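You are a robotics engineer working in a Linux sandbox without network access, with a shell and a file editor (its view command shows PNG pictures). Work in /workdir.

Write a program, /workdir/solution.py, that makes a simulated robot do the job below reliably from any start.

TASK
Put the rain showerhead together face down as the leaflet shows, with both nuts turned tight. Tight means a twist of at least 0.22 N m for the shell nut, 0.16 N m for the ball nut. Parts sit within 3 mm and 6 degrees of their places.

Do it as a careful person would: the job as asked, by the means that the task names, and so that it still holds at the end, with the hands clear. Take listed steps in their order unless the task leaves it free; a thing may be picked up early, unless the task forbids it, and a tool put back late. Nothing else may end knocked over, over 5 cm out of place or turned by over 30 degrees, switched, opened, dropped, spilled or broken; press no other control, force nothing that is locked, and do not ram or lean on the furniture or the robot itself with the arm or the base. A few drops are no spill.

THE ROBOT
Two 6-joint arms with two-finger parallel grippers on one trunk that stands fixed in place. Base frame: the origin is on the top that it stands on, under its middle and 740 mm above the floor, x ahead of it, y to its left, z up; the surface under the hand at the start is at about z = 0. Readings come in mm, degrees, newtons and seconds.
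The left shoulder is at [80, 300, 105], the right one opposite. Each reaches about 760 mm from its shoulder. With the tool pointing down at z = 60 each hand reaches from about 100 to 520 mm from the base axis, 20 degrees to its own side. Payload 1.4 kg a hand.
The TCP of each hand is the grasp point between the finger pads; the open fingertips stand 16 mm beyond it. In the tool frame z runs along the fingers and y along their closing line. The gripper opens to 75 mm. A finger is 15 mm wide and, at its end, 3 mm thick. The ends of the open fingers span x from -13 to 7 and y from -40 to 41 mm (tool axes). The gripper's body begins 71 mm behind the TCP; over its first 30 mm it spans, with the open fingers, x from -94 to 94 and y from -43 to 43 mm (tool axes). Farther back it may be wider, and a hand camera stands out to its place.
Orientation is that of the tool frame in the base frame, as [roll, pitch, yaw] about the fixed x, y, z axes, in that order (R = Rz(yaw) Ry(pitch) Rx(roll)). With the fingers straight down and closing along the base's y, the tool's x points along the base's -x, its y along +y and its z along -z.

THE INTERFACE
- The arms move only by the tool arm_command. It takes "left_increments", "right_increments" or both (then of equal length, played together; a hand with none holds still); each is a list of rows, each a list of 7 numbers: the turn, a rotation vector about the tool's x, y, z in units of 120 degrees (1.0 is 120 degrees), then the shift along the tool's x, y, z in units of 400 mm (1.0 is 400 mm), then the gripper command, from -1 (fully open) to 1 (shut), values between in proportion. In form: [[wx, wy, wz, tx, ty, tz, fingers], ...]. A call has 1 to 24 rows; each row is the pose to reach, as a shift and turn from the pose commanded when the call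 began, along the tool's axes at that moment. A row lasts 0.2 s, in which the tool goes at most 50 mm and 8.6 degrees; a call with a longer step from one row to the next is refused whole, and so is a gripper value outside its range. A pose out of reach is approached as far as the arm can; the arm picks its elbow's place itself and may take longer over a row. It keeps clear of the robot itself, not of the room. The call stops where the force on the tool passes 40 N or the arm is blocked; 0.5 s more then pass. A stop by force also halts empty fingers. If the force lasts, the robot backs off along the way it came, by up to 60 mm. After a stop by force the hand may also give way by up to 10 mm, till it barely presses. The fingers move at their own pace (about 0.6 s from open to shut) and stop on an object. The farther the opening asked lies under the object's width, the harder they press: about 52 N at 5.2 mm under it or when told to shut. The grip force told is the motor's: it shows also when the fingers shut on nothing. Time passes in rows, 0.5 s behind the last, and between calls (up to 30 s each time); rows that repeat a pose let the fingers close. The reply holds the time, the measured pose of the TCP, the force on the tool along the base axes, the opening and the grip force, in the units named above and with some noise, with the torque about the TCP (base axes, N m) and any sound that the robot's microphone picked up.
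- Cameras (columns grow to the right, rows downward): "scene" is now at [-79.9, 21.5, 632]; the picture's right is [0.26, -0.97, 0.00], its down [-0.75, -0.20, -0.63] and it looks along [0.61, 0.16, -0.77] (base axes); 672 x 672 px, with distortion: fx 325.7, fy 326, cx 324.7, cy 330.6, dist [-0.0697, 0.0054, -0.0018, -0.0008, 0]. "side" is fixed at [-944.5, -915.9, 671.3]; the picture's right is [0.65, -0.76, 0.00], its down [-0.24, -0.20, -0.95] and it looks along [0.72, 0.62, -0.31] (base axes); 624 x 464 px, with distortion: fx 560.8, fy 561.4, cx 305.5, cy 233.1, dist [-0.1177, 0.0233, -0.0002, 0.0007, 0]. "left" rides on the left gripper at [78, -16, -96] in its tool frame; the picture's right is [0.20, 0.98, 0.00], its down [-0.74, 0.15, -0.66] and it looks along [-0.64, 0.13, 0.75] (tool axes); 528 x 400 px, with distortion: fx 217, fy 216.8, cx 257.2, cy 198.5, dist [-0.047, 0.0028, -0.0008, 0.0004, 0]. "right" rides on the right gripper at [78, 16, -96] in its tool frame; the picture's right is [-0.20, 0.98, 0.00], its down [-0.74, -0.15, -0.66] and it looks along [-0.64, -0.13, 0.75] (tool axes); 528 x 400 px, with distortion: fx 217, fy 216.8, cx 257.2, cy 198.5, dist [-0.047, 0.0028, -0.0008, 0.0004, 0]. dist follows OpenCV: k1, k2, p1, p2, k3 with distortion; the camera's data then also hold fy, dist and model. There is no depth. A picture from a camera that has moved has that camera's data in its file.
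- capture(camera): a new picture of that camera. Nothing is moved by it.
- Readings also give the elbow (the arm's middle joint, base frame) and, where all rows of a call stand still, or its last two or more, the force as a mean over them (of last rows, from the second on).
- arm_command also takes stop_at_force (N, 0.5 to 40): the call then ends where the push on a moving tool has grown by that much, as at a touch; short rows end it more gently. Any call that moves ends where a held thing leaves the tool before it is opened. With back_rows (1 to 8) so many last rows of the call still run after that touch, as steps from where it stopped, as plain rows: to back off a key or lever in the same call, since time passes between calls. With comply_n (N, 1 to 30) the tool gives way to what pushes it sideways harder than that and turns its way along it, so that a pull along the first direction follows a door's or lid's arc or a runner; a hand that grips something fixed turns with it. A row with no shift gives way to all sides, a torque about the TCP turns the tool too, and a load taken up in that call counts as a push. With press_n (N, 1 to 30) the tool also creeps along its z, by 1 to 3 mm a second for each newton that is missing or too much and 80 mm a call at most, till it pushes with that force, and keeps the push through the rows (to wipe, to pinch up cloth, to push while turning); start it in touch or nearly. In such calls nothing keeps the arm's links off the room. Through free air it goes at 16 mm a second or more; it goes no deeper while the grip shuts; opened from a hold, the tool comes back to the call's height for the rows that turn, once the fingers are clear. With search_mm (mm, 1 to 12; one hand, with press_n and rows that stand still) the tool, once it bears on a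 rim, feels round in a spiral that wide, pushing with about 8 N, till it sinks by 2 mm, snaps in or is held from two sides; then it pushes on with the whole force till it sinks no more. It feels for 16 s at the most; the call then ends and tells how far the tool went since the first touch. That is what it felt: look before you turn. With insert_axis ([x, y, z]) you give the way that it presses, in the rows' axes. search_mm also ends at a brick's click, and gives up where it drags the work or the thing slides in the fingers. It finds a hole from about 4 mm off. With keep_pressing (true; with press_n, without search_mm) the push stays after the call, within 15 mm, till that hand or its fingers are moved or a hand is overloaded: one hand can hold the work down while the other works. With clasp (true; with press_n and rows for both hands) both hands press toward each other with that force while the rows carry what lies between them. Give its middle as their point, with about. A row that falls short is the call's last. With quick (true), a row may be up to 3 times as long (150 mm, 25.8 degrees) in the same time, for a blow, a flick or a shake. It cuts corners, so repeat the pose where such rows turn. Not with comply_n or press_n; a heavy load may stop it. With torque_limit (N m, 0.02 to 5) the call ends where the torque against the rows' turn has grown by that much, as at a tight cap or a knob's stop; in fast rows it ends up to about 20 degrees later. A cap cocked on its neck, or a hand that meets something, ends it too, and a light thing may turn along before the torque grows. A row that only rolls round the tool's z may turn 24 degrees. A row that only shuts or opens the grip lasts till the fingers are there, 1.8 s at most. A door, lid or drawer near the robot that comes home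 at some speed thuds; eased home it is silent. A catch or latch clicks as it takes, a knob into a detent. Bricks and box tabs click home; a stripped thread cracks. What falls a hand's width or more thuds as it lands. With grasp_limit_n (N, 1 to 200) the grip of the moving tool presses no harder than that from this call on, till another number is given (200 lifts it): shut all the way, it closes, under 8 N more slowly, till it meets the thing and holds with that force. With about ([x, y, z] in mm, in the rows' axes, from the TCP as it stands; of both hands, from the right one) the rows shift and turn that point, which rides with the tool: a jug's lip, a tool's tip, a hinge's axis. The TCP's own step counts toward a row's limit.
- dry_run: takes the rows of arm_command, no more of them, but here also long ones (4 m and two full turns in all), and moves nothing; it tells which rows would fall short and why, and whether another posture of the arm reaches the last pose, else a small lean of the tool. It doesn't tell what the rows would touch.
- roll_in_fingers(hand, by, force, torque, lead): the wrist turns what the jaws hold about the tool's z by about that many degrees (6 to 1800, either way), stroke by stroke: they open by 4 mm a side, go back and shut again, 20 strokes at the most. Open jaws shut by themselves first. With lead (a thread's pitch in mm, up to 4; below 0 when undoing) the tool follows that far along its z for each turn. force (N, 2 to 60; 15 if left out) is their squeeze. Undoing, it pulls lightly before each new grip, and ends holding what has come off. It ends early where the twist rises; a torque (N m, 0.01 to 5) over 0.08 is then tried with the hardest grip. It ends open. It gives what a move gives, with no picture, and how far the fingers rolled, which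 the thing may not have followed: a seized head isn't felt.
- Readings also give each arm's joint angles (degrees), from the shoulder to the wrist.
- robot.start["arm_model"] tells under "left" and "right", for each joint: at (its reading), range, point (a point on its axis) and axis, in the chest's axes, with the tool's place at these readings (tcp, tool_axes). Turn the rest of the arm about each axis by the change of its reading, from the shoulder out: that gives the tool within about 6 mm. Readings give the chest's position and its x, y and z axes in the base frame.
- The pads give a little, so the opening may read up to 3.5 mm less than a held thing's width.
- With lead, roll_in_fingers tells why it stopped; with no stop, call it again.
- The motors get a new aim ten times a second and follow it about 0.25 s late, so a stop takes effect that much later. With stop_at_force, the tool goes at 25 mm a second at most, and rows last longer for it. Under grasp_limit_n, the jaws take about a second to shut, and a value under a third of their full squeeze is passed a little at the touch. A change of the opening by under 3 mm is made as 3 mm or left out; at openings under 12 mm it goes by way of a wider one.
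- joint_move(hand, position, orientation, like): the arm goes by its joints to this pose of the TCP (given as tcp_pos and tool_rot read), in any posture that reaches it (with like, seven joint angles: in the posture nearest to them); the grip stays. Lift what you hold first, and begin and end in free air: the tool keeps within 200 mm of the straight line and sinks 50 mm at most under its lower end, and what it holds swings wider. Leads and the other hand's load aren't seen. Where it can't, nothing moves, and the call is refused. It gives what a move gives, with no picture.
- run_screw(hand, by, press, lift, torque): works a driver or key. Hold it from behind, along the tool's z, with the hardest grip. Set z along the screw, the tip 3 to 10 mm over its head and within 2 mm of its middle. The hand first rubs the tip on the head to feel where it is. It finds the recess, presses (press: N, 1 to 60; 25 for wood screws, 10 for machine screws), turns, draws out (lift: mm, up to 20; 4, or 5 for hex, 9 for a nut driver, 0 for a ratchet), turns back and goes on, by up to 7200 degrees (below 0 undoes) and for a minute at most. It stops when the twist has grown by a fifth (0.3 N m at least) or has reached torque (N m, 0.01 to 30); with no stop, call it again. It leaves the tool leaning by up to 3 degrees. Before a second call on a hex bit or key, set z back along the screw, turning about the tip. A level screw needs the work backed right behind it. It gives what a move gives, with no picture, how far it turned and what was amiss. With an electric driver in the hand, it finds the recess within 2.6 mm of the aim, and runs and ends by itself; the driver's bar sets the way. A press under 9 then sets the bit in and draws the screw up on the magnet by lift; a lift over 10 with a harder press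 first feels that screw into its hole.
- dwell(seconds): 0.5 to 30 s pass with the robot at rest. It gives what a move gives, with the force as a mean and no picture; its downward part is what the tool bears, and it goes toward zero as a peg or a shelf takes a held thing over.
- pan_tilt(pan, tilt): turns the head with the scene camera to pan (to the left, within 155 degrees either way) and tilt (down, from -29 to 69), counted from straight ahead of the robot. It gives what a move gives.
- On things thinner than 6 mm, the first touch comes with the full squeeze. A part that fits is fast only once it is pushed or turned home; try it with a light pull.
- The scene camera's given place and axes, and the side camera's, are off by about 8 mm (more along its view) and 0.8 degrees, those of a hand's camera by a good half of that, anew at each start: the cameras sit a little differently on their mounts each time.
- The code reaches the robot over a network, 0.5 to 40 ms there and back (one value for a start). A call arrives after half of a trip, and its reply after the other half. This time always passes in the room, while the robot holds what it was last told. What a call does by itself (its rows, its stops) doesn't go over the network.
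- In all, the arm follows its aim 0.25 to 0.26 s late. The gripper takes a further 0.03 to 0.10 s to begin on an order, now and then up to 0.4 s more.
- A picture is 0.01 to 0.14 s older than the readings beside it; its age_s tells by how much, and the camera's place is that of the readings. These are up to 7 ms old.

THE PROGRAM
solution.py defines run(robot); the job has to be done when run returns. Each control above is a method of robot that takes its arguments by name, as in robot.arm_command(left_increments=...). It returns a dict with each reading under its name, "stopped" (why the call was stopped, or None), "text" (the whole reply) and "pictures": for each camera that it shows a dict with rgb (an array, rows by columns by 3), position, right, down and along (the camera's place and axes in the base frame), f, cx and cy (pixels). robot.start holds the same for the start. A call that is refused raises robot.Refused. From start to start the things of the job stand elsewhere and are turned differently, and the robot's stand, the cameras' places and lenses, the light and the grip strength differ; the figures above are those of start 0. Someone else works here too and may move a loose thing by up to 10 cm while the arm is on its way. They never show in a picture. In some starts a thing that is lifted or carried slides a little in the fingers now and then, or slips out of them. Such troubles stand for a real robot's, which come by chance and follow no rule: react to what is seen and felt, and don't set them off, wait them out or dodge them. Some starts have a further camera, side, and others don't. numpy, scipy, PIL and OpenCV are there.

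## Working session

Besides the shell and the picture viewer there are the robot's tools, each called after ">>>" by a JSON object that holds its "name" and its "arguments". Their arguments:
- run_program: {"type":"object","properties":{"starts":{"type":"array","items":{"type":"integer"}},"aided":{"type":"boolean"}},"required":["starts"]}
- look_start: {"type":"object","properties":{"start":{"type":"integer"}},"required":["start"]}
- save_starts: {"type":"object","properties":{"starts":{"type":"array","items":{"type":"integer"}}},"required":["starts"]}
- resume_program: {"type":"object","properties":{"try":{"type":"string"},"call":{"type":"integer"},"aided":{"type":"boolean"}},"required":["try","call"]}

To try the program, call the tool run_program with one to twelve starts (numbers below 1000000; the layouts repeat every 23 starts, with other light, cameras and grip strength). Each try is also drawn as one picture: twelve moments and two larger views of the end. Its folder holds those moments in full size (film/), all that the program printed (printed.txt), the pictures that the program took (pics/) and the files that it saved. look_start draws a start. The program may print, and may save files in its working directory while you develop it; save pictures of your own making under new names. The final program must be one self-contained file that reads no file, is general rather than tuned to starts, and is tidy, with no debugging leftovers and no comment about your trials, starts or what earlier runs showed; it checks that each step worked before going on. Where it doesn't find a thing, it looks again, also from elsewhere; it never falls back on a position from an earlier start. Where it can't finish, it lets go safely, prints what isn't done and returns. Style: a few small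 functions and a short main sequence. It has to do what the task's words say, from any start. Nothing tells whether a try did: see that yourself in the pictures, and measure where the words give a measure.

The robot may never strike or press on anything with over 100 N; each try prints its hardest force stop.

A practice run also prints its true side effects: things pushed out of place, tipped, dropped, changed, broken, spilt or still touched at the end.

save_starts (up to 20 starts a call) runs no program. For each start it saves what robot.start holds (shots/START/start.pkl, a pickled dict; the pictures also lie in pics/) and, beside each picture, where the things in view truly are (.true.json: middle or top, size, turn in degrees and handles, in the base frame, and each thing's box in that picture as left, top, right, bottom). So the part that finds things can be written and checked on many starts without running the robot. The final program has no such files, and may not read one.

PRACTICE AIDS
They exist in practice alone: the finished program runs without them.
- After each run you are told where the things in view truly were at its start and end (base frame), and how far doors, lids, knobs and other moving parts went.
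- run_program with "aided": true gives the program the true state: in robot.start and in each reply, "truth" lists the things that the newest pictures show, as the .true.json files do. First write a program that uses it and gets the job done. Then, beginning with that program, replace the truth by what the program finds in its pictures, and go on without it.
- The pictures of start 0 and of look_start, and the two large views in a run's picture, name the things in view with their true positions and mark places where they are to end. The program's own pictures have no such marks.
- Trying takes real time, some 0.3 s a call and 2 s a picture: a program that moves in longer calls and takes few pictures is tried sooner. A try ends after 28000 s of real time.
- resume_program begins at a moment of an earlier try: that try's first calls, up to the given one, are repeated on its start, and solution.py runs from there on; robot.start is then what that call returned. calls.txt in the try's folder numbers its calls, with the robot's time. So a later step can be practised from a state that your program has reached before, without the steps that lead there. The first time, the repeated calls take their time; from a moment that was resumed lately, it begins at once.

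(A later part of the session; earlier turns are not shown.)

```bash
cd /workdir && cat src/a_geometry.py src/b_shapes.py src/c_vision.py
```

```text
"""Puts the rain showerhead together, face down, in the leaflet's order."""
from types import SimpleNamespace

import cv2
import numpy as np
from scipy import ndimage
from scipy.linalg import block_diag
from scipy.spatial import ConvexHull
from scipy.spatial.transform import Rotation

# ---------------------------------------------------------------- geometry
# Lengths are in mm, angles in degrees, poses are 4 x 4 matrices.

UP = np.array([0.0, 0.0, 1.0])


def pose(position=(0, 0, 0), rotation=np.eye(3)):
    T = np.eye(4)
    T[:3, :3], T[:3, 3] = rotation, position
    return T


def turn(vector):
    return cv2.Rodrigues(np.radians(np.asarray(vector, float)))[0]


def turn_vector(rotation):
    return Rotation.from_matrix(rotation).as_rotvec(degrees=True)


def inverse(T):
    return pose(-T[:3, :3].T @ T[:3, 3], T[:3, :3].T)


def apply(T, points):
    return np.asarray(points, float) @ T[:3, :3].T + T[:3, 3]


def upright(position, yaw=0.0):
    return pose(position, turn([0, 0, yaw]))


def raised(T, height):
    return pose([0, 0, height]) @ T


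def nudged(T, change):
    """T shifted by change[:3] and turned by change[3:], both in its own axes."""
    return T @ pose(change[:3], turn(change[3:]))


def difference(A, B):
    """The change that nudges A onto B."""
    D = inverse(A) @ B
    return np.r_[D[:3, 3], turn_vector(D[:3, :3])]


def bearing(vector):
    return np.degrees(np.arctan2(vector[1], vector[0]))


def heading(angle):
    return np.array([np.cos(np.radians(angle)), np.sin(np.radians(angle)), 0.0])


def wrap(angle, period=360.0):
    return (angle + period / 2) % period - period / 2


def norm(v):
    return np.linalg.norm(v, axis=-1)


def unit(v):
    return v / np.maximum(norm(v), 1e-9)[..., None]


# -------------------------------------------------------------- kinematics
# Joints: swing, shoulder, elbow, wrist pitch, wrist yaw, roll. Poses count from the arm's foot.

BASES = {"left": np.array([60.0, 300.0, 0.0]), "right": np.array([60.0, -300.0, 0.0])}
SHOULDER = np.array([20.0, 0.0, 105.0])
UPPER_ARM = np.array([0.0, 0.0, 264.0])
FOREARM = np.array([-60.0, 0.0, 245.0])
WRIST = np.array([0.0, 0.0, 74.0])
HAND = np.array([44.0, 0.0, 166.3])
JOINT_LOW = np.array([-145.0, -85.0, 3.0, -87.5, -86.0, -117.5])
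JOINT_HIGH = np.array([145.0, 115.0, 172.0, 87.5, 86.0, 117.5])


def chain(q):
    """The shoulder, elbow, two wrist points and TCP, and the tool's rotation."""
    swing = turn([0, 0, q[0]])
    points = [swing @ SHOULDER]
    for link, pitch in zip((UPPER_ARM, FOREARM, WRIST), np.cumsum(q[1:4])):
        R = swing @ turn([0, pitch, 0])
        points.append(points[-1] + R @ link)
    R = R @ turn([q[4], 0, 0]) @ turn([0, 0, q[5]])
    return np.array(points + [points[-1] + R @ HAND]), R


def forward(q):
    points, R = chain(q)
    return pose(points[-1], R)


def joints_for(T):
    """Joint angles for a tool pose; beyond reach the elbow comes out under its limit."""
    centre = T[:3, 3] - T[:3, :3] @ HAND
    swing = bearing(centre)
    M = turn([0, 0, -swing]) @ T[:3, :3]
    pitch = np.degrees(np.arctan2(M[0, 2], M[2, 2])) % 360
    yaw = -np.degrees(np.arcsin(np.clip(M[1, 2], -1, 1)))
    roll = np.degrees(np.arctan2(M[1, 0], M[1, 1]))
    x, _, z = turn([0, 0, -swing]) @ centre - turn([0, pitch, 0]) @ WRIST - SHOULDER
    a, b = norm(UPPER_ARM), norm(FOREARM)
    bend = np.arccos(np.clip((x * x + z * z - a * a - b * b) / (2 * a * b), -1, 1))
    shoulder = np.degrees(np.arctan2(x, z) - np.arctan2(b * np.sin(bend), a + b * np.cos(bend)))
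    elbow = np.degrees(bend - np.arctan2(FOREARM[0], FOREARM[2]))
    return np.array([swing, shoulder, elbow, pitch - shoulder - elbow, yaw, roll])


def spare_travel(q):
    return min((q - JOINT_LOW).min(), (JOINT_HIGH - q).min())


def gravity_torques(q):
    """About what the arm's weight puts on each joint, in N m."""
    points, R = chain(np.r_[0, q[1:]])
    centres = np.vstack([(points[:3] + points[1:4]) / 2, points[3] + R @ [10, 0, 70]])
    weights = np.array([0.0128, 0.0098, 0.0059, 0.0088])
    x, y = (centres[3] - points[3])[:2] * weights[3]
    pitching = [weights[k:] @ (centres[k:, 0] - points[k, 0]) for k in range(3)]
    return np.array([0, *pitching, -y * np.cos(np.radians(q[1:4].sum())), R[:, 2] @ [-y, x, 0]])


def pointing(position, facing, lean=0.0):
    """A tool pose with the fingers down, leaning forward along the bearing that its camera faces."""
    return pose(position, turn([0, 0, facing]) @ turn([0, 180 - lean, 0]))
from a_geometry import *

# ------------------------------------------------------------------ shapes
# A mark is a short piece of something visible: its point, its direction and its look.

EDGE, BRIGHT_LINE, DARK_LINE = 0, 1, 2


def circle(radius, z, look=EDGE, centre=(0, 0, 0), span=360):
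    count = int(np.clip(radius * span / 150, 14, 60))
    a = np.radians((np.arange(count) + 0.5) / count * span - span / 2)
    points = np.c_[radius * np.cos(a), radius * np.sin(a), z + 0 * a] + centre
    return np.c_[points, -np.sin(a), np.cos(a), 0 * a, look + 0 * a]


def stroke(start, end, count, look=EDGE):
    start, end = np.array([start, end], float)
    points = start + np.outer((np.arange(count) + 0.5) / count, end - start)
    return np.c_[points, np.tile([*unit(end - start), look], (count, 1))]


def dot(radius, angle, z):
    point = heading(angle) * radius + UP * z
    return np.vstack([stroke(point - axis, point + axis, 1, DARK_LINE) for axis in np.eye(3)[:2]])


def mirrored(*marks):
    return np.vstack([np.vstack(marks) * [1, side, 1, 1, side, 1, 1] for side in (1, -1)])


def sixfold(*marks):
    m = np.vstack(marks)
    turns = [turn([0, 0, 60 * k]) for k in range(6)]
    return np.vstack([np.c_[m[:, :3] @ R, m[:, 3:6] @ R, m[:, 6]] for R in turns])


class Block:
    """A convex solid."""

    def __init__(self, corners):
        self.corners = np.array(corners, float)
        self.planes = np.unique(ConvexHull(self.corners).equations.round(4), axis=0)

    def hides(self, points, eye, margin=2.0):
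        near, far = (p @ self.planes[:, :3].T + self.planes[:, 3] - margin for p in (points, eye))
        crossing = near / (near - far + 1e-9)
        enters = np.where(near > far, crossing, 0).max(1, initial=0)
        return enters < np.where(near > far, 1, crossing).min(1, initial=1)


class Shape:
    """A turned part, from its profile of (radius, height), with the origin under its middle."""

    def __init__(self, profile, colour=None, marks=None, extra=(), slab=None, period=0):
        self.profile = np.array(profile, float)
        self.colour, self.slab, self.period = colour, slab, period
        corners = [circle(r, z) for r, z in profile if r > 0]
        self.marks = np.vstack([*(marks or corners), *extra])
        self.radius = max(norm(self.marks[:, :2]).max(), self.profile[:, 0].max())
        self.height = self.profile[:, 1].max()
        self.tiers = [(self.radius, min(self.height, 13)), *[(r, z) for r, z in profile if z > 13]]
        self.middle = UP * self.height / 2
        self.extent = np.hypot(self.radius, self.height / 2)
        section = np.zeros((320, 320), np.uint8)
        cv2.fillPoly(section, [np.int32(self.profile * 4 + [0, 4])], 1)
        self.section = cv2.erode(section, np.ones((3, 3))) > 0
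        steps = np.diff(self.profile, axis=0)
        self.walls = np.array([[*(start + step * (k + 0.5) / count), *unit(step[::-1] * [1, -1])]
                               for start, step in zip(self.profile, steps)
                               for count in [int(norm(step) / 3.14) + 1] for k in range(count)])
        self.points = self.surface()

    def hides(self, points, eye):
        hidden = self.slab.hides(points, eye, -0.3) if self.slab else np.zeros(len(points), bool)
        rays = unit(eye - points)
        along = np.sum((self.middle - points) * rays, axis=1)
        half = np.sqrt(np.maximum(self.extent ** 2 + along ** 2 - norm(self.middle - points) ** 2, 0))
        near = (half > 0) & (along + half > 0)
        steps = np.linspace(np.maximum(along - half, 0.7), along + half, int(self.extent * 0.6) + 12).T[near]
        x, y, z = np.moveaxis(points[near, None] + steps[..., None] * rays[near, None], 2, 0)
        cells = np.clip([z * 4 + 4.5, np.sqrt(x * x + y * y) * 4 + 0.5], 0, 319).astype(int)
        hidden[near] |= self.section[tuple(cells)].any(1)
        return hidden

    def outline(self, eye):
        """The marks, and the lines along which the outer walls turn away from the eye."""
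        r, z, out, up = self.walls[self.walls[:, 2] > 0.1].T
        cosine = (out * r + up * (z - eye[2])) / (out * norm(eye[:2]) + 1e-9)
        marks = [self.marks]
        for side in (1, -1):
            a = np.arctan2(eye[1], eye[0]) + side * np.arccos(np.clip(cosine, -1, 1))
            points = np.c_[r * np.cos(a), r * np.sin(a), z]
            along = unit(np.cross(np.c_[out * np.cos(a), out * np.sin(a), up], points - eye))
            marks.append(np.c_[points, along, EDGE + 0 * a][np.abs(cosine) < 1])
        return np.vstack(marks)

    def surface(self):
        points = np.vstack([circle(r, z)[::3, :3] for r, z in self.walls[:, :2]])
        if self.slab:
            top = self.slab.corners[self.slab.corners[:, 2] > 0]
            points = np.vstack([points[::3], top * [0.5, 0.5, 1], top * [0.85, 0.85, 1]])
        return points[::len(points) // 120 + 1]


def ring(inner, outer, bottom, top, colour):
    return Shape([(inner, bottom), (outer, bottom), (outer, top), (inner, top)], colour)


def face_plate():
    rows = [(35, 11), (46, 17), (56, 7), (56, 20), (65, 10), (65, 21)]
    sector = sixfold(mirrored(*[dot(r, angle, 3.3) for r, angle in rows]), dot(46, 0, 3.3), dot(65, 0, 3.3),
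                     stroke(heading(30) * 30 + UP * 8.6, heading(30) * 68 + UP * 8.6, 6, BRIGHT_LINE))
    marks = [sector, circle(73.7, 12.9, BRIGHT_LINE), circle(26.3, 8.9, BRIGHT_LINE),
             circle(13, 3.3), circle(13, 46.1), circle(12.5, 75.6), circle(10.1, 75.5)]
    profile = [(0, 0), (75, 0), (75, 13), (72, 13), (72, 3), (13, 3), (13, 76), (10, 76), (10, 70), (0, 70)]
    return Shape(profile, marks=marks, period=60)


def nozzle_pad():
    """The origin is under the boss and x points to the plate's rim."""
    inner, outer = np.array([-19.8, 13.4, 0]), np.array([13, 32.5, 0])
    marks = [circle(3.8, 19.5)]
    for z in (0.8, 8.4):
        arc = circle(70, z, centre=(-47.7, 0, 0), span=54)[::2]
        marks += [arc, mirrored(stroke(inner + UP * z, outer + UP * z, 9),
                                stroke(inner + UP * z, inner * [1, 0, 0] + UP * z, 3))]
    plan = np.vstack([arc[:, :3] * [1, 1, 0], inner, outer, inner * [1, -1, 0], outer * [1, -1, 0]])
    slab = Block(np.vstack([plan + UP * 0.8, plan + UP * 8.4]))
    return Shape([(3, 8), (6.2, 8), (6.2, 18), (3.8, 19.5)], "blue", marks, slab=slab, period=360)


def spreader_disc():
    holes = sixfold(circle(7.9, 4.3, centre=(48, 0, 0)))
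    profile = [(13.5, 1.4), (69.0, 1.4), (69.0, 4.0), (19.8, 4.0), (19.8, 14.1), (13.5, 14.1)]
    return Shape(profile, "white", extra=[holes], period=60)


def back_shell():
    profile = [(72, 0), (74.6, 0), (74.6, 4), (70, 11), (21, 24), (21, 35), (13.5, 35), (13.5, 20)]
    return Shape(profile, marks=[circle(74.6, 4), circle(21, 24), circle(21, 35), circle(13.5, 35)])


def ball_joint():
    ball = [(25 * np.sin(a) / 2, 11 - 25 * np.cos(a) / 2) for a in np.radians(np.arange(30, 136, 15))]
    profile = [(0, 0), *ball, (10.3, 20.8), (10.3, 38), (7.0, 38.6), (7.0, 30), (0, 30)]
    return Shape(profile, marks=[circle(10.3, 20.8), circle(9.7, 38.6), circle(7.0, 38.6)])


def ball_nut():
    profile = [(14, 0), (17.4, 0), (17.4, 31), (11.0, 31.8), (11.0, 29), (14, 29)]
    return Shape(profile, marks=[circle(17.4, -0.2), circle(17.3, 30.9), circle(11.0, 31.8)])


SHAPES = {
    "face plate": face_plate(),
    "jet ring": ring(13.6, 23.9, 0.4, 8.3, "black"),
    "nozzle pad": nozzle_pad(),
    "spreader disc": spreader_disc(),
    "stem seal": ring(13.5, 18.9, 0.7, 7.6, "red"),
    "back shell": back_shell(),
    "shell nut": ring(13.4, 20.9, 0.5, 10.3, "brass"),
    "flow limiter": ring(0, 8.9, 0.5, 11.2, "green"),
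    "ball seat": ring(9.4, 12.8, 0.3, 9.2, "yellow"),
    "ball joint": ball_joint(),
    "ball nut": ball_nut(),
    "inlet strainer": Shape([(0, 0.6), (6.3, 0.6), (6.3, 7.9), (9.5, 7.9), (9.5, 15.3), (6.0, 15.3), (0, 15.3)], "orange"),
}

# The gripper in the tool frame; a finger's y counts from its inner face.
FINGER = np.array([(x, y, z) for z, back, front, thick in
                   [(16, -5, 6, 3), (6, -16, 6, 4), (-42, -55, 7, 20), (-64, -94, 7, 22)]
                   for x in (back, front) for y in (0, thick)])
FINGERS = {side: Block(FINGER * [1, side, 1]) for side in (1, -1)}
FINGER_EDGES = np.vstack([stroke((5.7, 3.5, 12.3), (6.1, 7.6, -12), 10), stroke((6.1, 7.6, -12), (6.4, 14.9, -30), 8),
                          stroke((-16.5, 0.6, 6), (-33.6, 0.6, -20), 10), stroke((5.7, 1.3, 15.6), (5.7, 2.3, 15.6), 3)])
PALM = Block([(x, y, z) for x in (-85, -5) for y in (-45, 45) for z in (-55, -90)])
TIP = np.array([0.0, 0.0, 16.0])


def gripper_balls(gap):
    """Balls (x, y, z, radius) that cover the fingers, the palm, the wrist and the camera."""
    finger = [(0, 2, 11, 5), (-4, 3, 0, 9), (-3, 5, -16, 10), (-20, 5, -16, 10), (-6, 9, -35, 14),
              (-32, 9, -35, 14), (-6, 10, -55, 15), (-32, 10, -55, 15), (-58, 10, -55, 15), (-82, 10, -66, 15)]
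    fingers = [(x, side * (y + gap / 2), z, r) for x, y, z, r in finger for side in (1, -1)]
    return np.array(fingers + [(-44, 0, -100, 45), (-44, 0, -160, 45), (15, 0, -120, 15), (45, 0, -115, 18),
                               (87, 15, -106, 22), (87, -15, -106, 22)])
from b_shapes import *

# ---------------------------------------------------------------- pictures

HUES = {"red": (3, 11), "orange": (21, 10), "brass": (37, 12), "yellow": (44, 12),
        "green": (122, 35), "blue": (203, 25)}


def sample(image, pixels, how=cv2.INTER_LINEAR):
    flat = np.float32(pixels).reshape(len(pixels), -1, 2)
    values = cv2.remap(image, flat, None, how, borderMode=cv2.BORDER_REPLICATE)
    return values.reshape(pixels.shape[:-1] + image.shape[2:])


def ramp(value, low, high):
    return np.clip((value - low) / (high - low), 0, 1)


class Picture:
    """A camera picture with the grey of the table made neutral, and its edge directions."""

    def __init__(self, data):
        self.focal = np.array([data["f"], data.get("fy", data["f"])])
        self.centre = np.array([data["cx"], data["cy"]])
        self.lens = np.array(data.get("dist", [0.0] * 5), float)
        rgb = np.float32(data["rgb"])
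        self.size = np.array(rgb.shape[1::-1])
        some = cv2.resize(rgb, (48, 48), interpolation=cv2.INTER_AREA).reshape(-1, 3) + 1
        dark = some[some.sum(1) <= np.median(some.sum(1))]
        self.rgb = rgb / np.median(dark / dark.mean(1, keepdims=True), axis=0)
        self.soft = cv2.GaussianBlur(self.rgb, (0, 0), 0.8)
        dx, dy = (cv2.Sobel(self.soft, -1, *order, scale=1 / 8) for order in ((1, 0), (0, 1)))
        tensor = [cv2.transform(product, np.full((1, 3), 1 / 3)) for product in (dx * dx, dy * dy, dx * dy)]
        xx, yy, xy = (cv2.GaussianBlur(t, (0, 0), 0.7) for t in tensor)
        self.grain = max(np.sqrt(np.percentile((xx + yy)[::4, ::4], 35)), 0.3)
        self.directions = np.dstack([xx - yy, 2 * xy]) / (xx + yy + (3 * self.grain) ** 2)[..., None]

    def project(self, points):
        x, y = np.clip(points[:, :2] / np.maximum(points[:, 2:], 1), -1.8, 1.8).T
        k1, k2, p1, p2, k3 = self.lens
        s = x * x + y * y
        radial = 1 + s * (k1 + s * (k2 + s * k3)) + 2 * (p1 * y + p2 * x)
        return np.c_[x * radial + p2 * s, y * radial + p1 * s] * self.focal + self.centre

    def ray(self, pixel):
        flat = ((pixel - self.centre) / self.focal).reshape(1, 1, 2)
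        return unit(np.r_[cv2.undistortPoints(flat, np.eye(3), self.lens).ravel(), 1])

    def shows(self, points, border=4):
        pixels = self.project(points)
        return (points[:, 2] > 20) & np.all((pixels > border) & (pixels < self.size - border), axis=1)

    def marks(self, T, marks):
        """Where marks appear, and the direction across them."""
        pixels = self.project(apply(T, marks[:, :3]))
        along = unit(self.project(apply(T, marks[:, :3] + 0.1 * marks[:, 3:6])) - pixels)
        return pixels, along[:, ::-1] * [1, -1]

    def likeness(self, colour, pixels):
        """From 0 to 1: how well the picture has this colour at rows of pixels."""
        hue, saturation, value = cv2.split(cv2.cvtColor(sample(self.soft, pixels), cv2.COLOR_RGB2HSV))
        if colour == "white":
            return ramp(value, 90, 140) * ramp(saturation, 0.4, 0.25)
        if colour == "black":
            return ramp(value, 110, 75)
        middle, width = HUES[colour]
        return ramp(np.abs(wrap(hue - middle)), 1.5 * width, 0.7 * width) * ramp(saturation, 0.15, 0.3)

    def offsets(self, pixels, across, looks, reach):
        """For each mark: how far across it the best match lies, and how clear that is."""
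        steps = np.arange(-6.5, 6.6, 0.5)
        line = pixels[:, None] + steps[:, None] * across[:, None]
        beside = (across[:, ::-1] * [1, -1])[:, None] * 0.8
        strip = sum(sample(self.rgb, line + k * beside, cv2.INTER_CUBIC) for k in (-1, 0, 1)) / 3
        slope = norm(ndimage.gaussian_filter1d(strip, 1.3, axis=1, order=1)) * 2 / np.sqrt(3)
        grey = strip.mean(2)
        ridge = ndimage.gaussian_filter1d(grey, 1.6, axis=1) - ndimage.gaussian_filter1d(grey, 3.5, axis=1)
        response = np.choose(looks.astype(int)[:, None], [slope, ridge, -ridge])[:, 3:-3]
        before, here, after = response[:, :-2], response[:, 1:-1], response[:, 2:]
        peaks = np.maximum(here, 0) * (here >= before) * (here > after)
        best = np.arange(len(pixels)), (peaks * np.exp(-(steps[4:-4] / reach) ** 2)).argmax(1)
        between = (after - before)[best] / np.maximum((2 * here - before - after)[best], 1e-6) / 4
        clarity = peaks[best] ** 2 / (peaks[best] ** 2 + (4 * self.grain) ** 2)
        return steps[4:-4][best[1]] + np.clip(between, -0.25, 0.25), clarity

    def slide(self, T, marks, spread, colour=None, surface=()):
        """T moved across the picture, within its spread, to where the marks match best; and their score."""
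        middle = marks[:, :3].mean(0, keepdims=True)
        centre = apply(T, middle)
        pixel = self.project(centre)[0]
        moves = np.array([self.project(apply(nudged(T, d), middle))[0] - pixel for d in np.eye(6)])
        spread = moves.T @ spread @ moves + np.eye(2)
        wide, high = np.minimum(3.5 * np.sqrt(np.diag(spread)), 45).astype(int)
        shifts = np.mgrid[-wide:wide + 1, -high:high + 1].reshape(2, -1).T
        distance = np.sum(shifts @ np.linalg.inv(spread) * shifts, axis=1)
        keep = (distance < 13) & ((shifts.sum(1) % 2 == 0) | (len(shifts) < 600))
        shifts, distance = shifts[keep], distance[keep]
        lines = marks[marks[:, 6] != DARK_LINE]
        pixels, across = self.marks(T, lines[::len(lines) // 120 + 1] if len(lines) else marks)
        x, y = across.T
        found = sample(self.directions, pixels[:, None] + shifts)
        score = np.einsum("msk,mk->s", found, np.c_[x * x - y * y, 2 * x * y]) / len(pixels)
        if colour and len(surface):
            score += 0.6 * (self.likeness(colour, self.project(apply(T, surface))[:, None] + shifts).mean(0) - 1)
        best = np.argmax(score - 0.012 * distance)
        return pose(self.ray(pixel + shifts[best]) * norm(centre) - centre[0]) @ T, score[best]

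    def refine(self, T, marks, expected, spread):
        """Fits T to the marks' matches. Gives it with what they tell of it, and the share that agrees."""
        prior = np.linalg.inv(spread + np.diag([0.3] * 3 + [0.1] * 3))
        for reach in (3.0, 2.5, 2.0, 1.5, 1.5, None):
            pixels, across = self.marks(T, marks)
            offsets, clarity = self.offsets(pixels, across, marks[:, 6], reach or 1.5)
            shifted = [self.project(apply(T, marks[:, :3] + axis)) - pixels for axis in np.eye(3) * 0.1]
            pull = np.einsum("amk,mk->ma", shifted, across) * 10
            slopes = np.c_[pull, np.radians(np.cross(marks[:, :3], pull))]
            weights = clarity / (1 + (offsets / (0.33 * (reach or 1.5))) ** 2)
            weighted = slopes.T * weights / (0.3 ** 2 * (1 + weights.sum() / 20))
            information, tug = weighted @ slopes, weighted @ offsets
            if reach:
                T = nudged(T, np.linalg.solve(information + prior, tug + prior @ difference(T, expected)))
        change = difference(expected, T)
        return SimpleNamespace(T=T, information=information, tug=tug, marks=marks, surprise=change @ prior @ change,
                               agreement=np.mean(clarity * (np.abs(offsets) < 0.8)))
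```

```bash
cd /workdir && cat src/d_world.py src/e_arm.py
```

```text
from c_vision import *

# ------------------------------------------------- what is known, and how well
# One Kalman filter holds the arms' errors, the cameras' mounts and the parts' poses.


def carried(T):
    """Takes a small shift and turn from T's own axes to those of its parent."""
    R = T[:3, :3]
    A = np.kron(np.eye(2), R)
    A[:3, 3:] = np.radians(np.cross(T[:3, 3], R.T).T)
    return A


class Body:
    """Something whose pose T is counted from its parent: the room, a hand or the plate."""

    def __init__(self, world, T, sigmas, parent=None):
        self.world, self.T, self.parent = world, T, parent
        self.slot = world.add(self, sigmas)

    def pose(self):
        return self.parent.pose() @ self.T if self.parent else self.T

    def position(self):
        return self.pose()[:3, 3]

    def hangs_from(self, other):
        return self.parent is other or bool(self.parent and self.parent.hangs_from(other))

    def adjust(self, change):
        self.T = nudged(self.T, change)

    def freedom(self):
        return np.eye(6)

    def motions(self):
        """How the body moves in the room with each unknown of the filter."""
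        J = self.parent.motions() if self.parent else np.zeros((6, len(self.world.spread)))
        J[:, self.slot] += carried(self.pose()) @ self.freedom()
        return J

    def seen_from(self, other=None):
        """Its pose as counted from another body, and how that changes with each unknown."""
        T, J = self.pose(), self.motions()
        if other is None:
            return T, carried(inverse(T)) @ J
        return inverse(other.pose()) @ T, carried(inverse(T)) @ (J - other.motions())

    def loosen(self, sigmas):
        self.world.spread[self.slot, self.slot] += np.diag(np.square(sigmas))

    def reset(self, T, sigmas, parent=None):
        self.T, self.parent = T, parent
        self.world.spread[self.slot] = self.world.spread[:, self.slot] = 0
        self.loosen(sigmas)

    def attach(self, parent):
        F = np.eye(len(self.world.spread))
        self.T, F[self.slot] = self.seen_from(parent)
        self.parent, self.world.spread = parent, F @ self.world.spread @ F.T

    def assume(self, other, T, sigmas):
        """Takes in that the body is at T from the other, within sigmas along and about its own axes."""
        self.world.learn(self, other, T, np.diag(np.asarray(sigmas, float) ** -2))


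class Part(Body):
    def __init__(self, world, name):
        super().__init__(world, np.eye(4), np.zeros(6))
        self.name, self.shape, self.known, self.squash = name, SHAPES[name], False, 0.0

    def squashed(self, marks):
        """The marks as the fingers, which close along y, press them out of shape."""
        across = self.T[1, :3]
        return marks - np.outer((marks[:, :3] - self.shape.middle) @ across * self.squash, np.r_[across, 0, 0, 0, 0])


class World:
    def __init__(self):
        self.bodies, self.spread = [], np.zeros((0, 0))
        self.arms, self.parts = [], []

    def add(self, body, sigmas):
        self.bodies.append(body)
        self.spread = block_diag(self.spread, np.diag(np.square(sigmas)))
        return slice(len(self.spread) - len(sigmas), len(self.spread))

    def learn(self, body, other, T, information, tug=0):
        """Takes in that the body was found at T as counted from the other."""
        done = np.zeros(len(self.spread))
        for _ in range(3):
            expected, H = body.seen_from(other)
            gain = self.spread @ H.T @ np.linalg.inv(np.eye(6) + information @ H @ self.spread @ H.T)
            change = gain @ (information @ (difference(expected, T) + H @ done) + tug) - done
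            for each in self.bodies:
                each.adjust(change[each.slot])
            done += change
            if np.abs(change).max() < 0.7:
                break
        spread = self.spread - gain @ information @ (H @ self.spread)
        self.spread = (spread + spread.T) / 2

    def solids(self):
        solids = [(part.pose(), part.shape) for part in self.parts if part.known]
        for arm in self.arms:
            solids += [(arm.pose() @ pose([0, side * arm.gap / 2, 0]), FINGERS[side]) for side in FINGERS]
            solids.append((arm.pose(), PALM))
        return solids

    def in_sight(self, picture, camera, points):
        C = camera.pose()
        free = picture.shows(apply(inverse(C), points))
        for T, solid in self.solids():
            if free.any():
                free[free] = ~solid.hides(*(apply(inverse(T), p) for p in (points[free], C[:3, 3])))
        return free

    def match(self, picture, camera, part, guesses=((0,) * 6,)):
        """Fits the part to the picture near where it is expected; None if too little of it shows."""
        expected, H = part.seen_from(camera)
        spread, shape, tries = H @ self.spread @ H.T, part.shape, []
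        if not picture.shows(apply(expected, [shape.middle]), -shape.radius / 2)[0]:
            return None
        for T in [nudged(expected, guess) for guess in guesses]:
            marks = shape.outline(inverse(T)[:3, 3])
            free = self.in_sight(picture, camera, apply(camera.pose() @ T, np.vstack([marks[:, :3], shape.points])))
            marks, surface = part.squashed(marks[free[:len(marks)]]), shape.points[free[len(marks):]]
            if len(marks) >= 20:
                tries.append((*picture.slide(T, marks, spread, shape.colour, surface), marks, surface))
        if not tries:
            return None
        T, score, marks, surface = max(tries, key=lambda each: each[1])
        found = picture.refine(T, marks, expected, spread)
        found.score = score
        depth = np.r_[inverse(found.T)[:3, 3] * (0.002 + part.squash / 5), 0, 0, 0]
        blur = np.eye(6) + found.information @ np.outer(depth, depth)
        found.information, found.tug = np.linalg.solve(blur, found.information), np.linalg.solve(blur, found.tug)
        found.colour = 1.0
        if shape.colour and len(surface):
            found.colour = picture.likeness(shape.colour, picture.project(apply(found.T, surface))[None]).mean()
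        return found

    def observe(self, picture, camera, parts):
        """Learns from each of the parts that the picture shows where expected, and gives those."""
        seen = []
        for part in parts:
            found = self.match(picture, camera, part)
            if found and found.agreement > 0.42 and found.colour > 0.5 and found.surprise < 25:
                self.learn(part, camera, found.T, found.information, found.tug)
                seen.append(part)
        return seen
from d_world import *

# -------------------------------------------------------------------- arms

FRICTION = np.array([0.4, 0.38, 0.55, 0.75, 0.6, 0.6])    # how far a joint trails its aim
BINDING = np.array([0, 0.08, 0.08, 0.5, 0.5, 0.5])        # and how much farther for each N m
OFFSET = np.array([0.7, 0.7, 1.0, 3.5, 2.0, 4.0])         # how far its zero may be out
SAG = np.array([0, 0.04, 0.04, 0.35, 0.7, 0.3])           # how far it gives for each N m
BACKLASH = np.array([0.11, 0.04, 0, 0.05, 0.09, 0.09])
WANDER = np.array([0.08, 0.06, 0.06, 0.1, 0.1, 0.1])      # what these leave unexplained
FIXTURES = [(0, 0, 30, 700), (0, 0, 55, 60)] + [(x, y, 72, 150) for x, y, _ in BASES.values()]


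class Trouble(Exception):
    """A step did not work out."""


def camera_pose(data):
    U, _, V = np.linalg.svd(np.array([data["right"], data["down"], data["along"]], float).T)
    return pose(data["position"], U @ V)


def eased(start, end, pace=1.0):
    """A path between two sets of joint angles that starts and ends gently."""
    distance = norm(forward(end)[:3, 3] - forward(start)[:3, 3])
    count = int(max(distance / 40, np.abs(end - start).max() / 9, norm(difference(forward(start), forward(end))[3:]) / 10) / pace) + 2
    return [start + (end - start) * (1 - np.cos(np.pi * (k + 1) / count)) / 2 for k in range(count)]


class Arm(Body):
    """An arm; as a body it is the tool frame, where it truly is."""

    def __init__(self, world, robot, hand):
        self.robot, self.hand, self.base = robot, hand, BASES[hand]
        self.inward = -np.sign(self.base[1])
        foot = Body(world, pose(self.base, turn([0.15, -0.9, 0])), [12, 8, 5, 0.3, 0.4, 0.1])
        super().__init__(world, np.eye(4), np.r_[OFFSET, SAG / 2 + 0.02, [0.04] * 6, WANDER], foot)
        self.errors = np.array([np.zeros(6), SAG, -BACKLASH, np.zeros(6)])
        self.lead = np.array([-FRICTION, FRICTION])
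        self.q = self.aim = self.angles(robot.start)
        self.side, self.fingers, self.load = np.zeros(6), -1.0, None
        self.read(robot.start)
        mount = inverse(pose(self.base) @ forward(self.q)) @ camera_pose(robot.start["pictures"][hand])
        self.camera = Body(world, mount, [3.5, 3.5, 7, 0.35, 0.35, 0.35], self)
        world.arms.append(self)

    def angles(self, reply):
        R = Rotation.from_euler("xyz", reply[self.hand + "_tool_rot"], degrees=True).as_matrix()
        return joints_for(pose(reply[self.hand + "_tcp_pos"] - self.base, R))

    def read(self, reply):
        q = self.angles(reply)
        kept = 0.95 * np.exp(-np.abs(q - self.q) / 15)
        scale = np.ones(len(self.world.spread))
        scale[self.slot][-6:] = kept
        self.world.spread *= np.outer(scale, scale)
        self.errors[3] *= kept
        self.loosen(np.r_[np.zeros(18), WANDER * np.sqrt(1 - kept ** 2)])
        self.side, self.q = self.causes(q)[2], q
        self.gap, self.squeeze = reply[self.hand + "_finger_gap"], reply[self.hand + "_gripper_force"]
        self.adjust(np.zeros(24))

    def causes(self, q):
        return np.array([np.ones(6), gravity_torques(q), np.clip(self.side + (q - self.q) / 0.2, -1, 1), np.ones(6)])

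    def true_angles(self, q):
        return q + np.sum(self.errors * self.causes(q), axis=0)

    def adjust(self, change):
        self.errors += change.reshape(4, 6)
        self.T = forward(self.true_angles(self.q))

    def freedom(self):
        q = self.true_angles(self.q)
        J = np.array([difference(self.T, forward(q + step)) for step in np.eye(6) * 0.01]).T * 100
        return np.hstack([J * cause for cause in self.causes(self.q)])

    def pose_at(self, q):
        return self.parent.T @ forward(self.true_angles(q))

    def joints_to(self, T):
        wanted = joints_for(inverse(self.parent.T) @ T)
        q = wanted - (self.true_angles(self.q) - self.q)
        return q + wanted - self.true_angles(q)

    def look(self, *parts):
        """Takes a picture and learns from the parts; gives those that were found."""
        self.picture = Picture(self.robot.capture(camera=self.hand)["pictures"][self.hand])
        return self.world.observe(self.picture, self.camera, parts)

    def room(self, T, gap=None, ignore=()):
        """The least distance from the hand at T, and what it holds, to anything else."""
        balls = gripper_balls(self.gap if gap is None else gap)
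        if self.load:
            rim = apply(self.load.T, circle(self.load.shape.radius * 0.9, 0)[:, :3])
            balls = np.vstack([balls, np.c_[rim, np.zeros(len(rim))]])
        centres, radii = apply(T, balls[:, :3]), balls[:, 3]
        posts = list(FIXTURES)
        for part in self.world.parts:
            if part.known and part not in ignore and not part.hangs_from(self):
                x, y, z = part.position()
                posts += [(x, y, radius, z + height) for radius, height in part.shape.tiers]
        posts = np.array(posts)
        beside, above = norm(centres[:, None, :2] - posts[:, :2]) - posts[:, 2], centres[:, 2:] - posts[:, 3]
        gaps = [np.maximum(beside, above).min(1) - radii, centres[:, 2] - radii + 25 * (balls[:, 2] > -40)]
        for other in self.world.arms:
            if other is not self and other not in ignore:
                theirs = gripper_balls(other.gap)
                gaps.append((norm(centres[:, None] - apply(other.pose(), theirs[:, :3])) - theirs[:, 3]).min(1) - radii)
        return np.min(gaps)

    def call(self, control, **arguments):
        reply = getattr(self.robot, control)(**arguments)
        for arm in self.world.arms:
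            arm.read(reply)
        return reply

    def set_aim(self, aim):
        """Aims at joint angles outright, whatever the arm was aiming at before."""
        T = pose(self.base) @ forward(aim)
        angles = Rotation.from_matrix(T[:3, :3]).as_euler("xyz", degrees=True)
        self.call("joint_move", hand=self.hand, position=T[:3, 3].tolist(), orientation=angles.tolist())
        self.aim = aim

    def play(self, aims, **options):
        aims = np.clip(aims, JOINT_LOW, JOINT_HIGH)
        for chunk in np.array_split(aims, (len(aims) + 23) // 24):
            steps = np.array([difference(forward(self.aim), forward(q)) for q in chunk])
            rows = np.c_[steps[:, 3:] / 120, steps[:, :3] / 400, np.full(len(steps), self.fingers)]
            reply = self.call("arm_command", **{self.hand + "_increments": rows.tolist()}, **options)
            self.aim = self.q if reply["stopped"] else chunk[-1]
            if reply["stopped"]:
                raise Trouble(f"the {self.hand} arm stopped: {reply['stopped']}")

    def led(self, q, sides):
        """The aim that takes the joints to q when they come from these sides."""
        return q + self.lead.mean(0) + sides * (np.ptp(self.lead, axis=0) / 2 + BINDING * np.abs(gravity_torques(q)))

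    def follow(self, path, free=True):
        """Goes through joint angles, leading each joint by its friction; in free air that is learnt anew."""
        path = np.vstack([self.q, path])
        steps = np.diff(path, axis=0)
        sides = np.sign(steps) * (np.ptp(path, axis=0) > 0.25)
        aims = [self.led(path[0], 0.6 * sides[0]), *map(self.led, path[1:], sides)]
        self.play(aims + aims[-1:], quick=True)
        if free:
            trail = self.aim - self.q - np.outer([-1, 1], BINDING * np.abs(gravity_torques(self.q)))
            moved = self.q - path[-min(len(path), 5)]
            self.lead += 0.3 * (trail - self.lead) * [moved < -0.3, moved > 0.3]
            self.lead = np.array([np.minimum(self.lead[0], trail[0] + 0.2), np.maximum(self.lead[1], trail[1] - 0.2)])

    def straight(self, T, pace=12.0, free=True):
        start = self.pose()
        change = difference(start, T)
        count = int(max(norm(change[:3]) / pace, norm(change[3:]) / 6)) + 2
        self.follow([self.joints_to(nudged(start, change * (k + 1) / count)) for k in range(count)], free)

    def lifted(self, q, height):
        """Joint angles with the TCP at least that high: straight above, or else by leaning back."""
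        T = forward(q)
        rise = height - T[2, 3]
        if rise < 5:
            return q
        above = joints_for(raised(T, rise))
        if spare_travel(above) > 3 and above[2] > 25:
            return above
        return self.lifted(q - [0, 4, 0, 1, 0, 0], height)

    def travel(self, T):
        """Goes to T over whatever is in the way."""
        goal = self.joints_to(T)
        needed = min(18, self.room(self.pose()) - 2, self.room(T) - 2)
        for height in (0, 75, 110, 145, 180, 215):
            stops = [self.q, self.lifted(self.q, height), self.lifted(goal, height), goal]
            legs = [(a, b) for a, b in zip(stops, stops[1:]) if a is not b]
            if all(self.room(self.pose_at(q)) >= needed for a, b in legs
                   for q in np.linspace(a, b, 2 * len(eased(a, b)))):
                break
        self.follow([q for a, b in legs for q in eased(a, b, 0.5 if self.load else 1)])

    def wrist_correction(self, T, point):
        """The turns of shoulder, wrist pitch and wrist yaw that take a point of the tool to where T has it."""
        here = apply(self.pose(), point)
        q = self.true_angles(self.q)
        J = np.array([apply(self.parent.T @ forward(q + 0.1 * np.eye(6)[j]), point) - here for j in (1, 3, 4)]).T * 10
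        turns = np.linalg.solve(J, apply(T, point) - here)
        return turns, turns * norm(J.T)

    def poise(self, T, point, height, tolerance):
        """Waits that high over T, so that the shoulder alone brings the point down on its place.

        A joint can't creep: for a small correction it backs away and comes again."""
        for attempt in range(8):
            turns, misses = self.wrist_correction(T, point)
            goal = self.joints_to(T) - [0, height * turns[0] / misses[0], 0, 0, 0, 0]
            askew = np.abs(difference(self.pose(), self.pose_at(goal))[3:]).max()
            if askew > 1.5 or abs(misses[0] - height) > 0.6 * height or norm(misses[1:]) > 5:
                self.straight(self.pose_at(goal))
                continue
            change = np.r_[0, 0, 0, turns[1:] * (np.abs(misses[1:]) > tolerance), 0]
            if not change.any():
                break
            back = [self.q - 0.6 * np.sign(change) * (np.abs(change) < 0.5)]
            self.follow([(self.q + back[0]) / 2, back[0], (back[0] + self.q + change) / 2, self.q + change])

    def dip(self, T, point, beyond=0.0):
        """Lowers the shoulder till the point is as low as T has it, or beyond; gives the height left."""
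        turns, misses = self.wrist_correction(T, point)
        change = np.r_[0, turns[0] * (1 + beyond / misses[0]), 0, 0, 0, 0]
        self.follow([self.q + change * share for share in (0.4, 0.75, 1)], free=not beyond)
        return (apply(self.pose(), point) - apply(T, point))[2]

    def open(self, gap=75.0):
        self.fingers = 1 - min(gap, 75) / 37.5
        self.play([self.aim] * 2)

    def shut(self, force):
        self.fingers = 1.0
        self.play([self.aim] * 3, grasp_limit_n=force)
```

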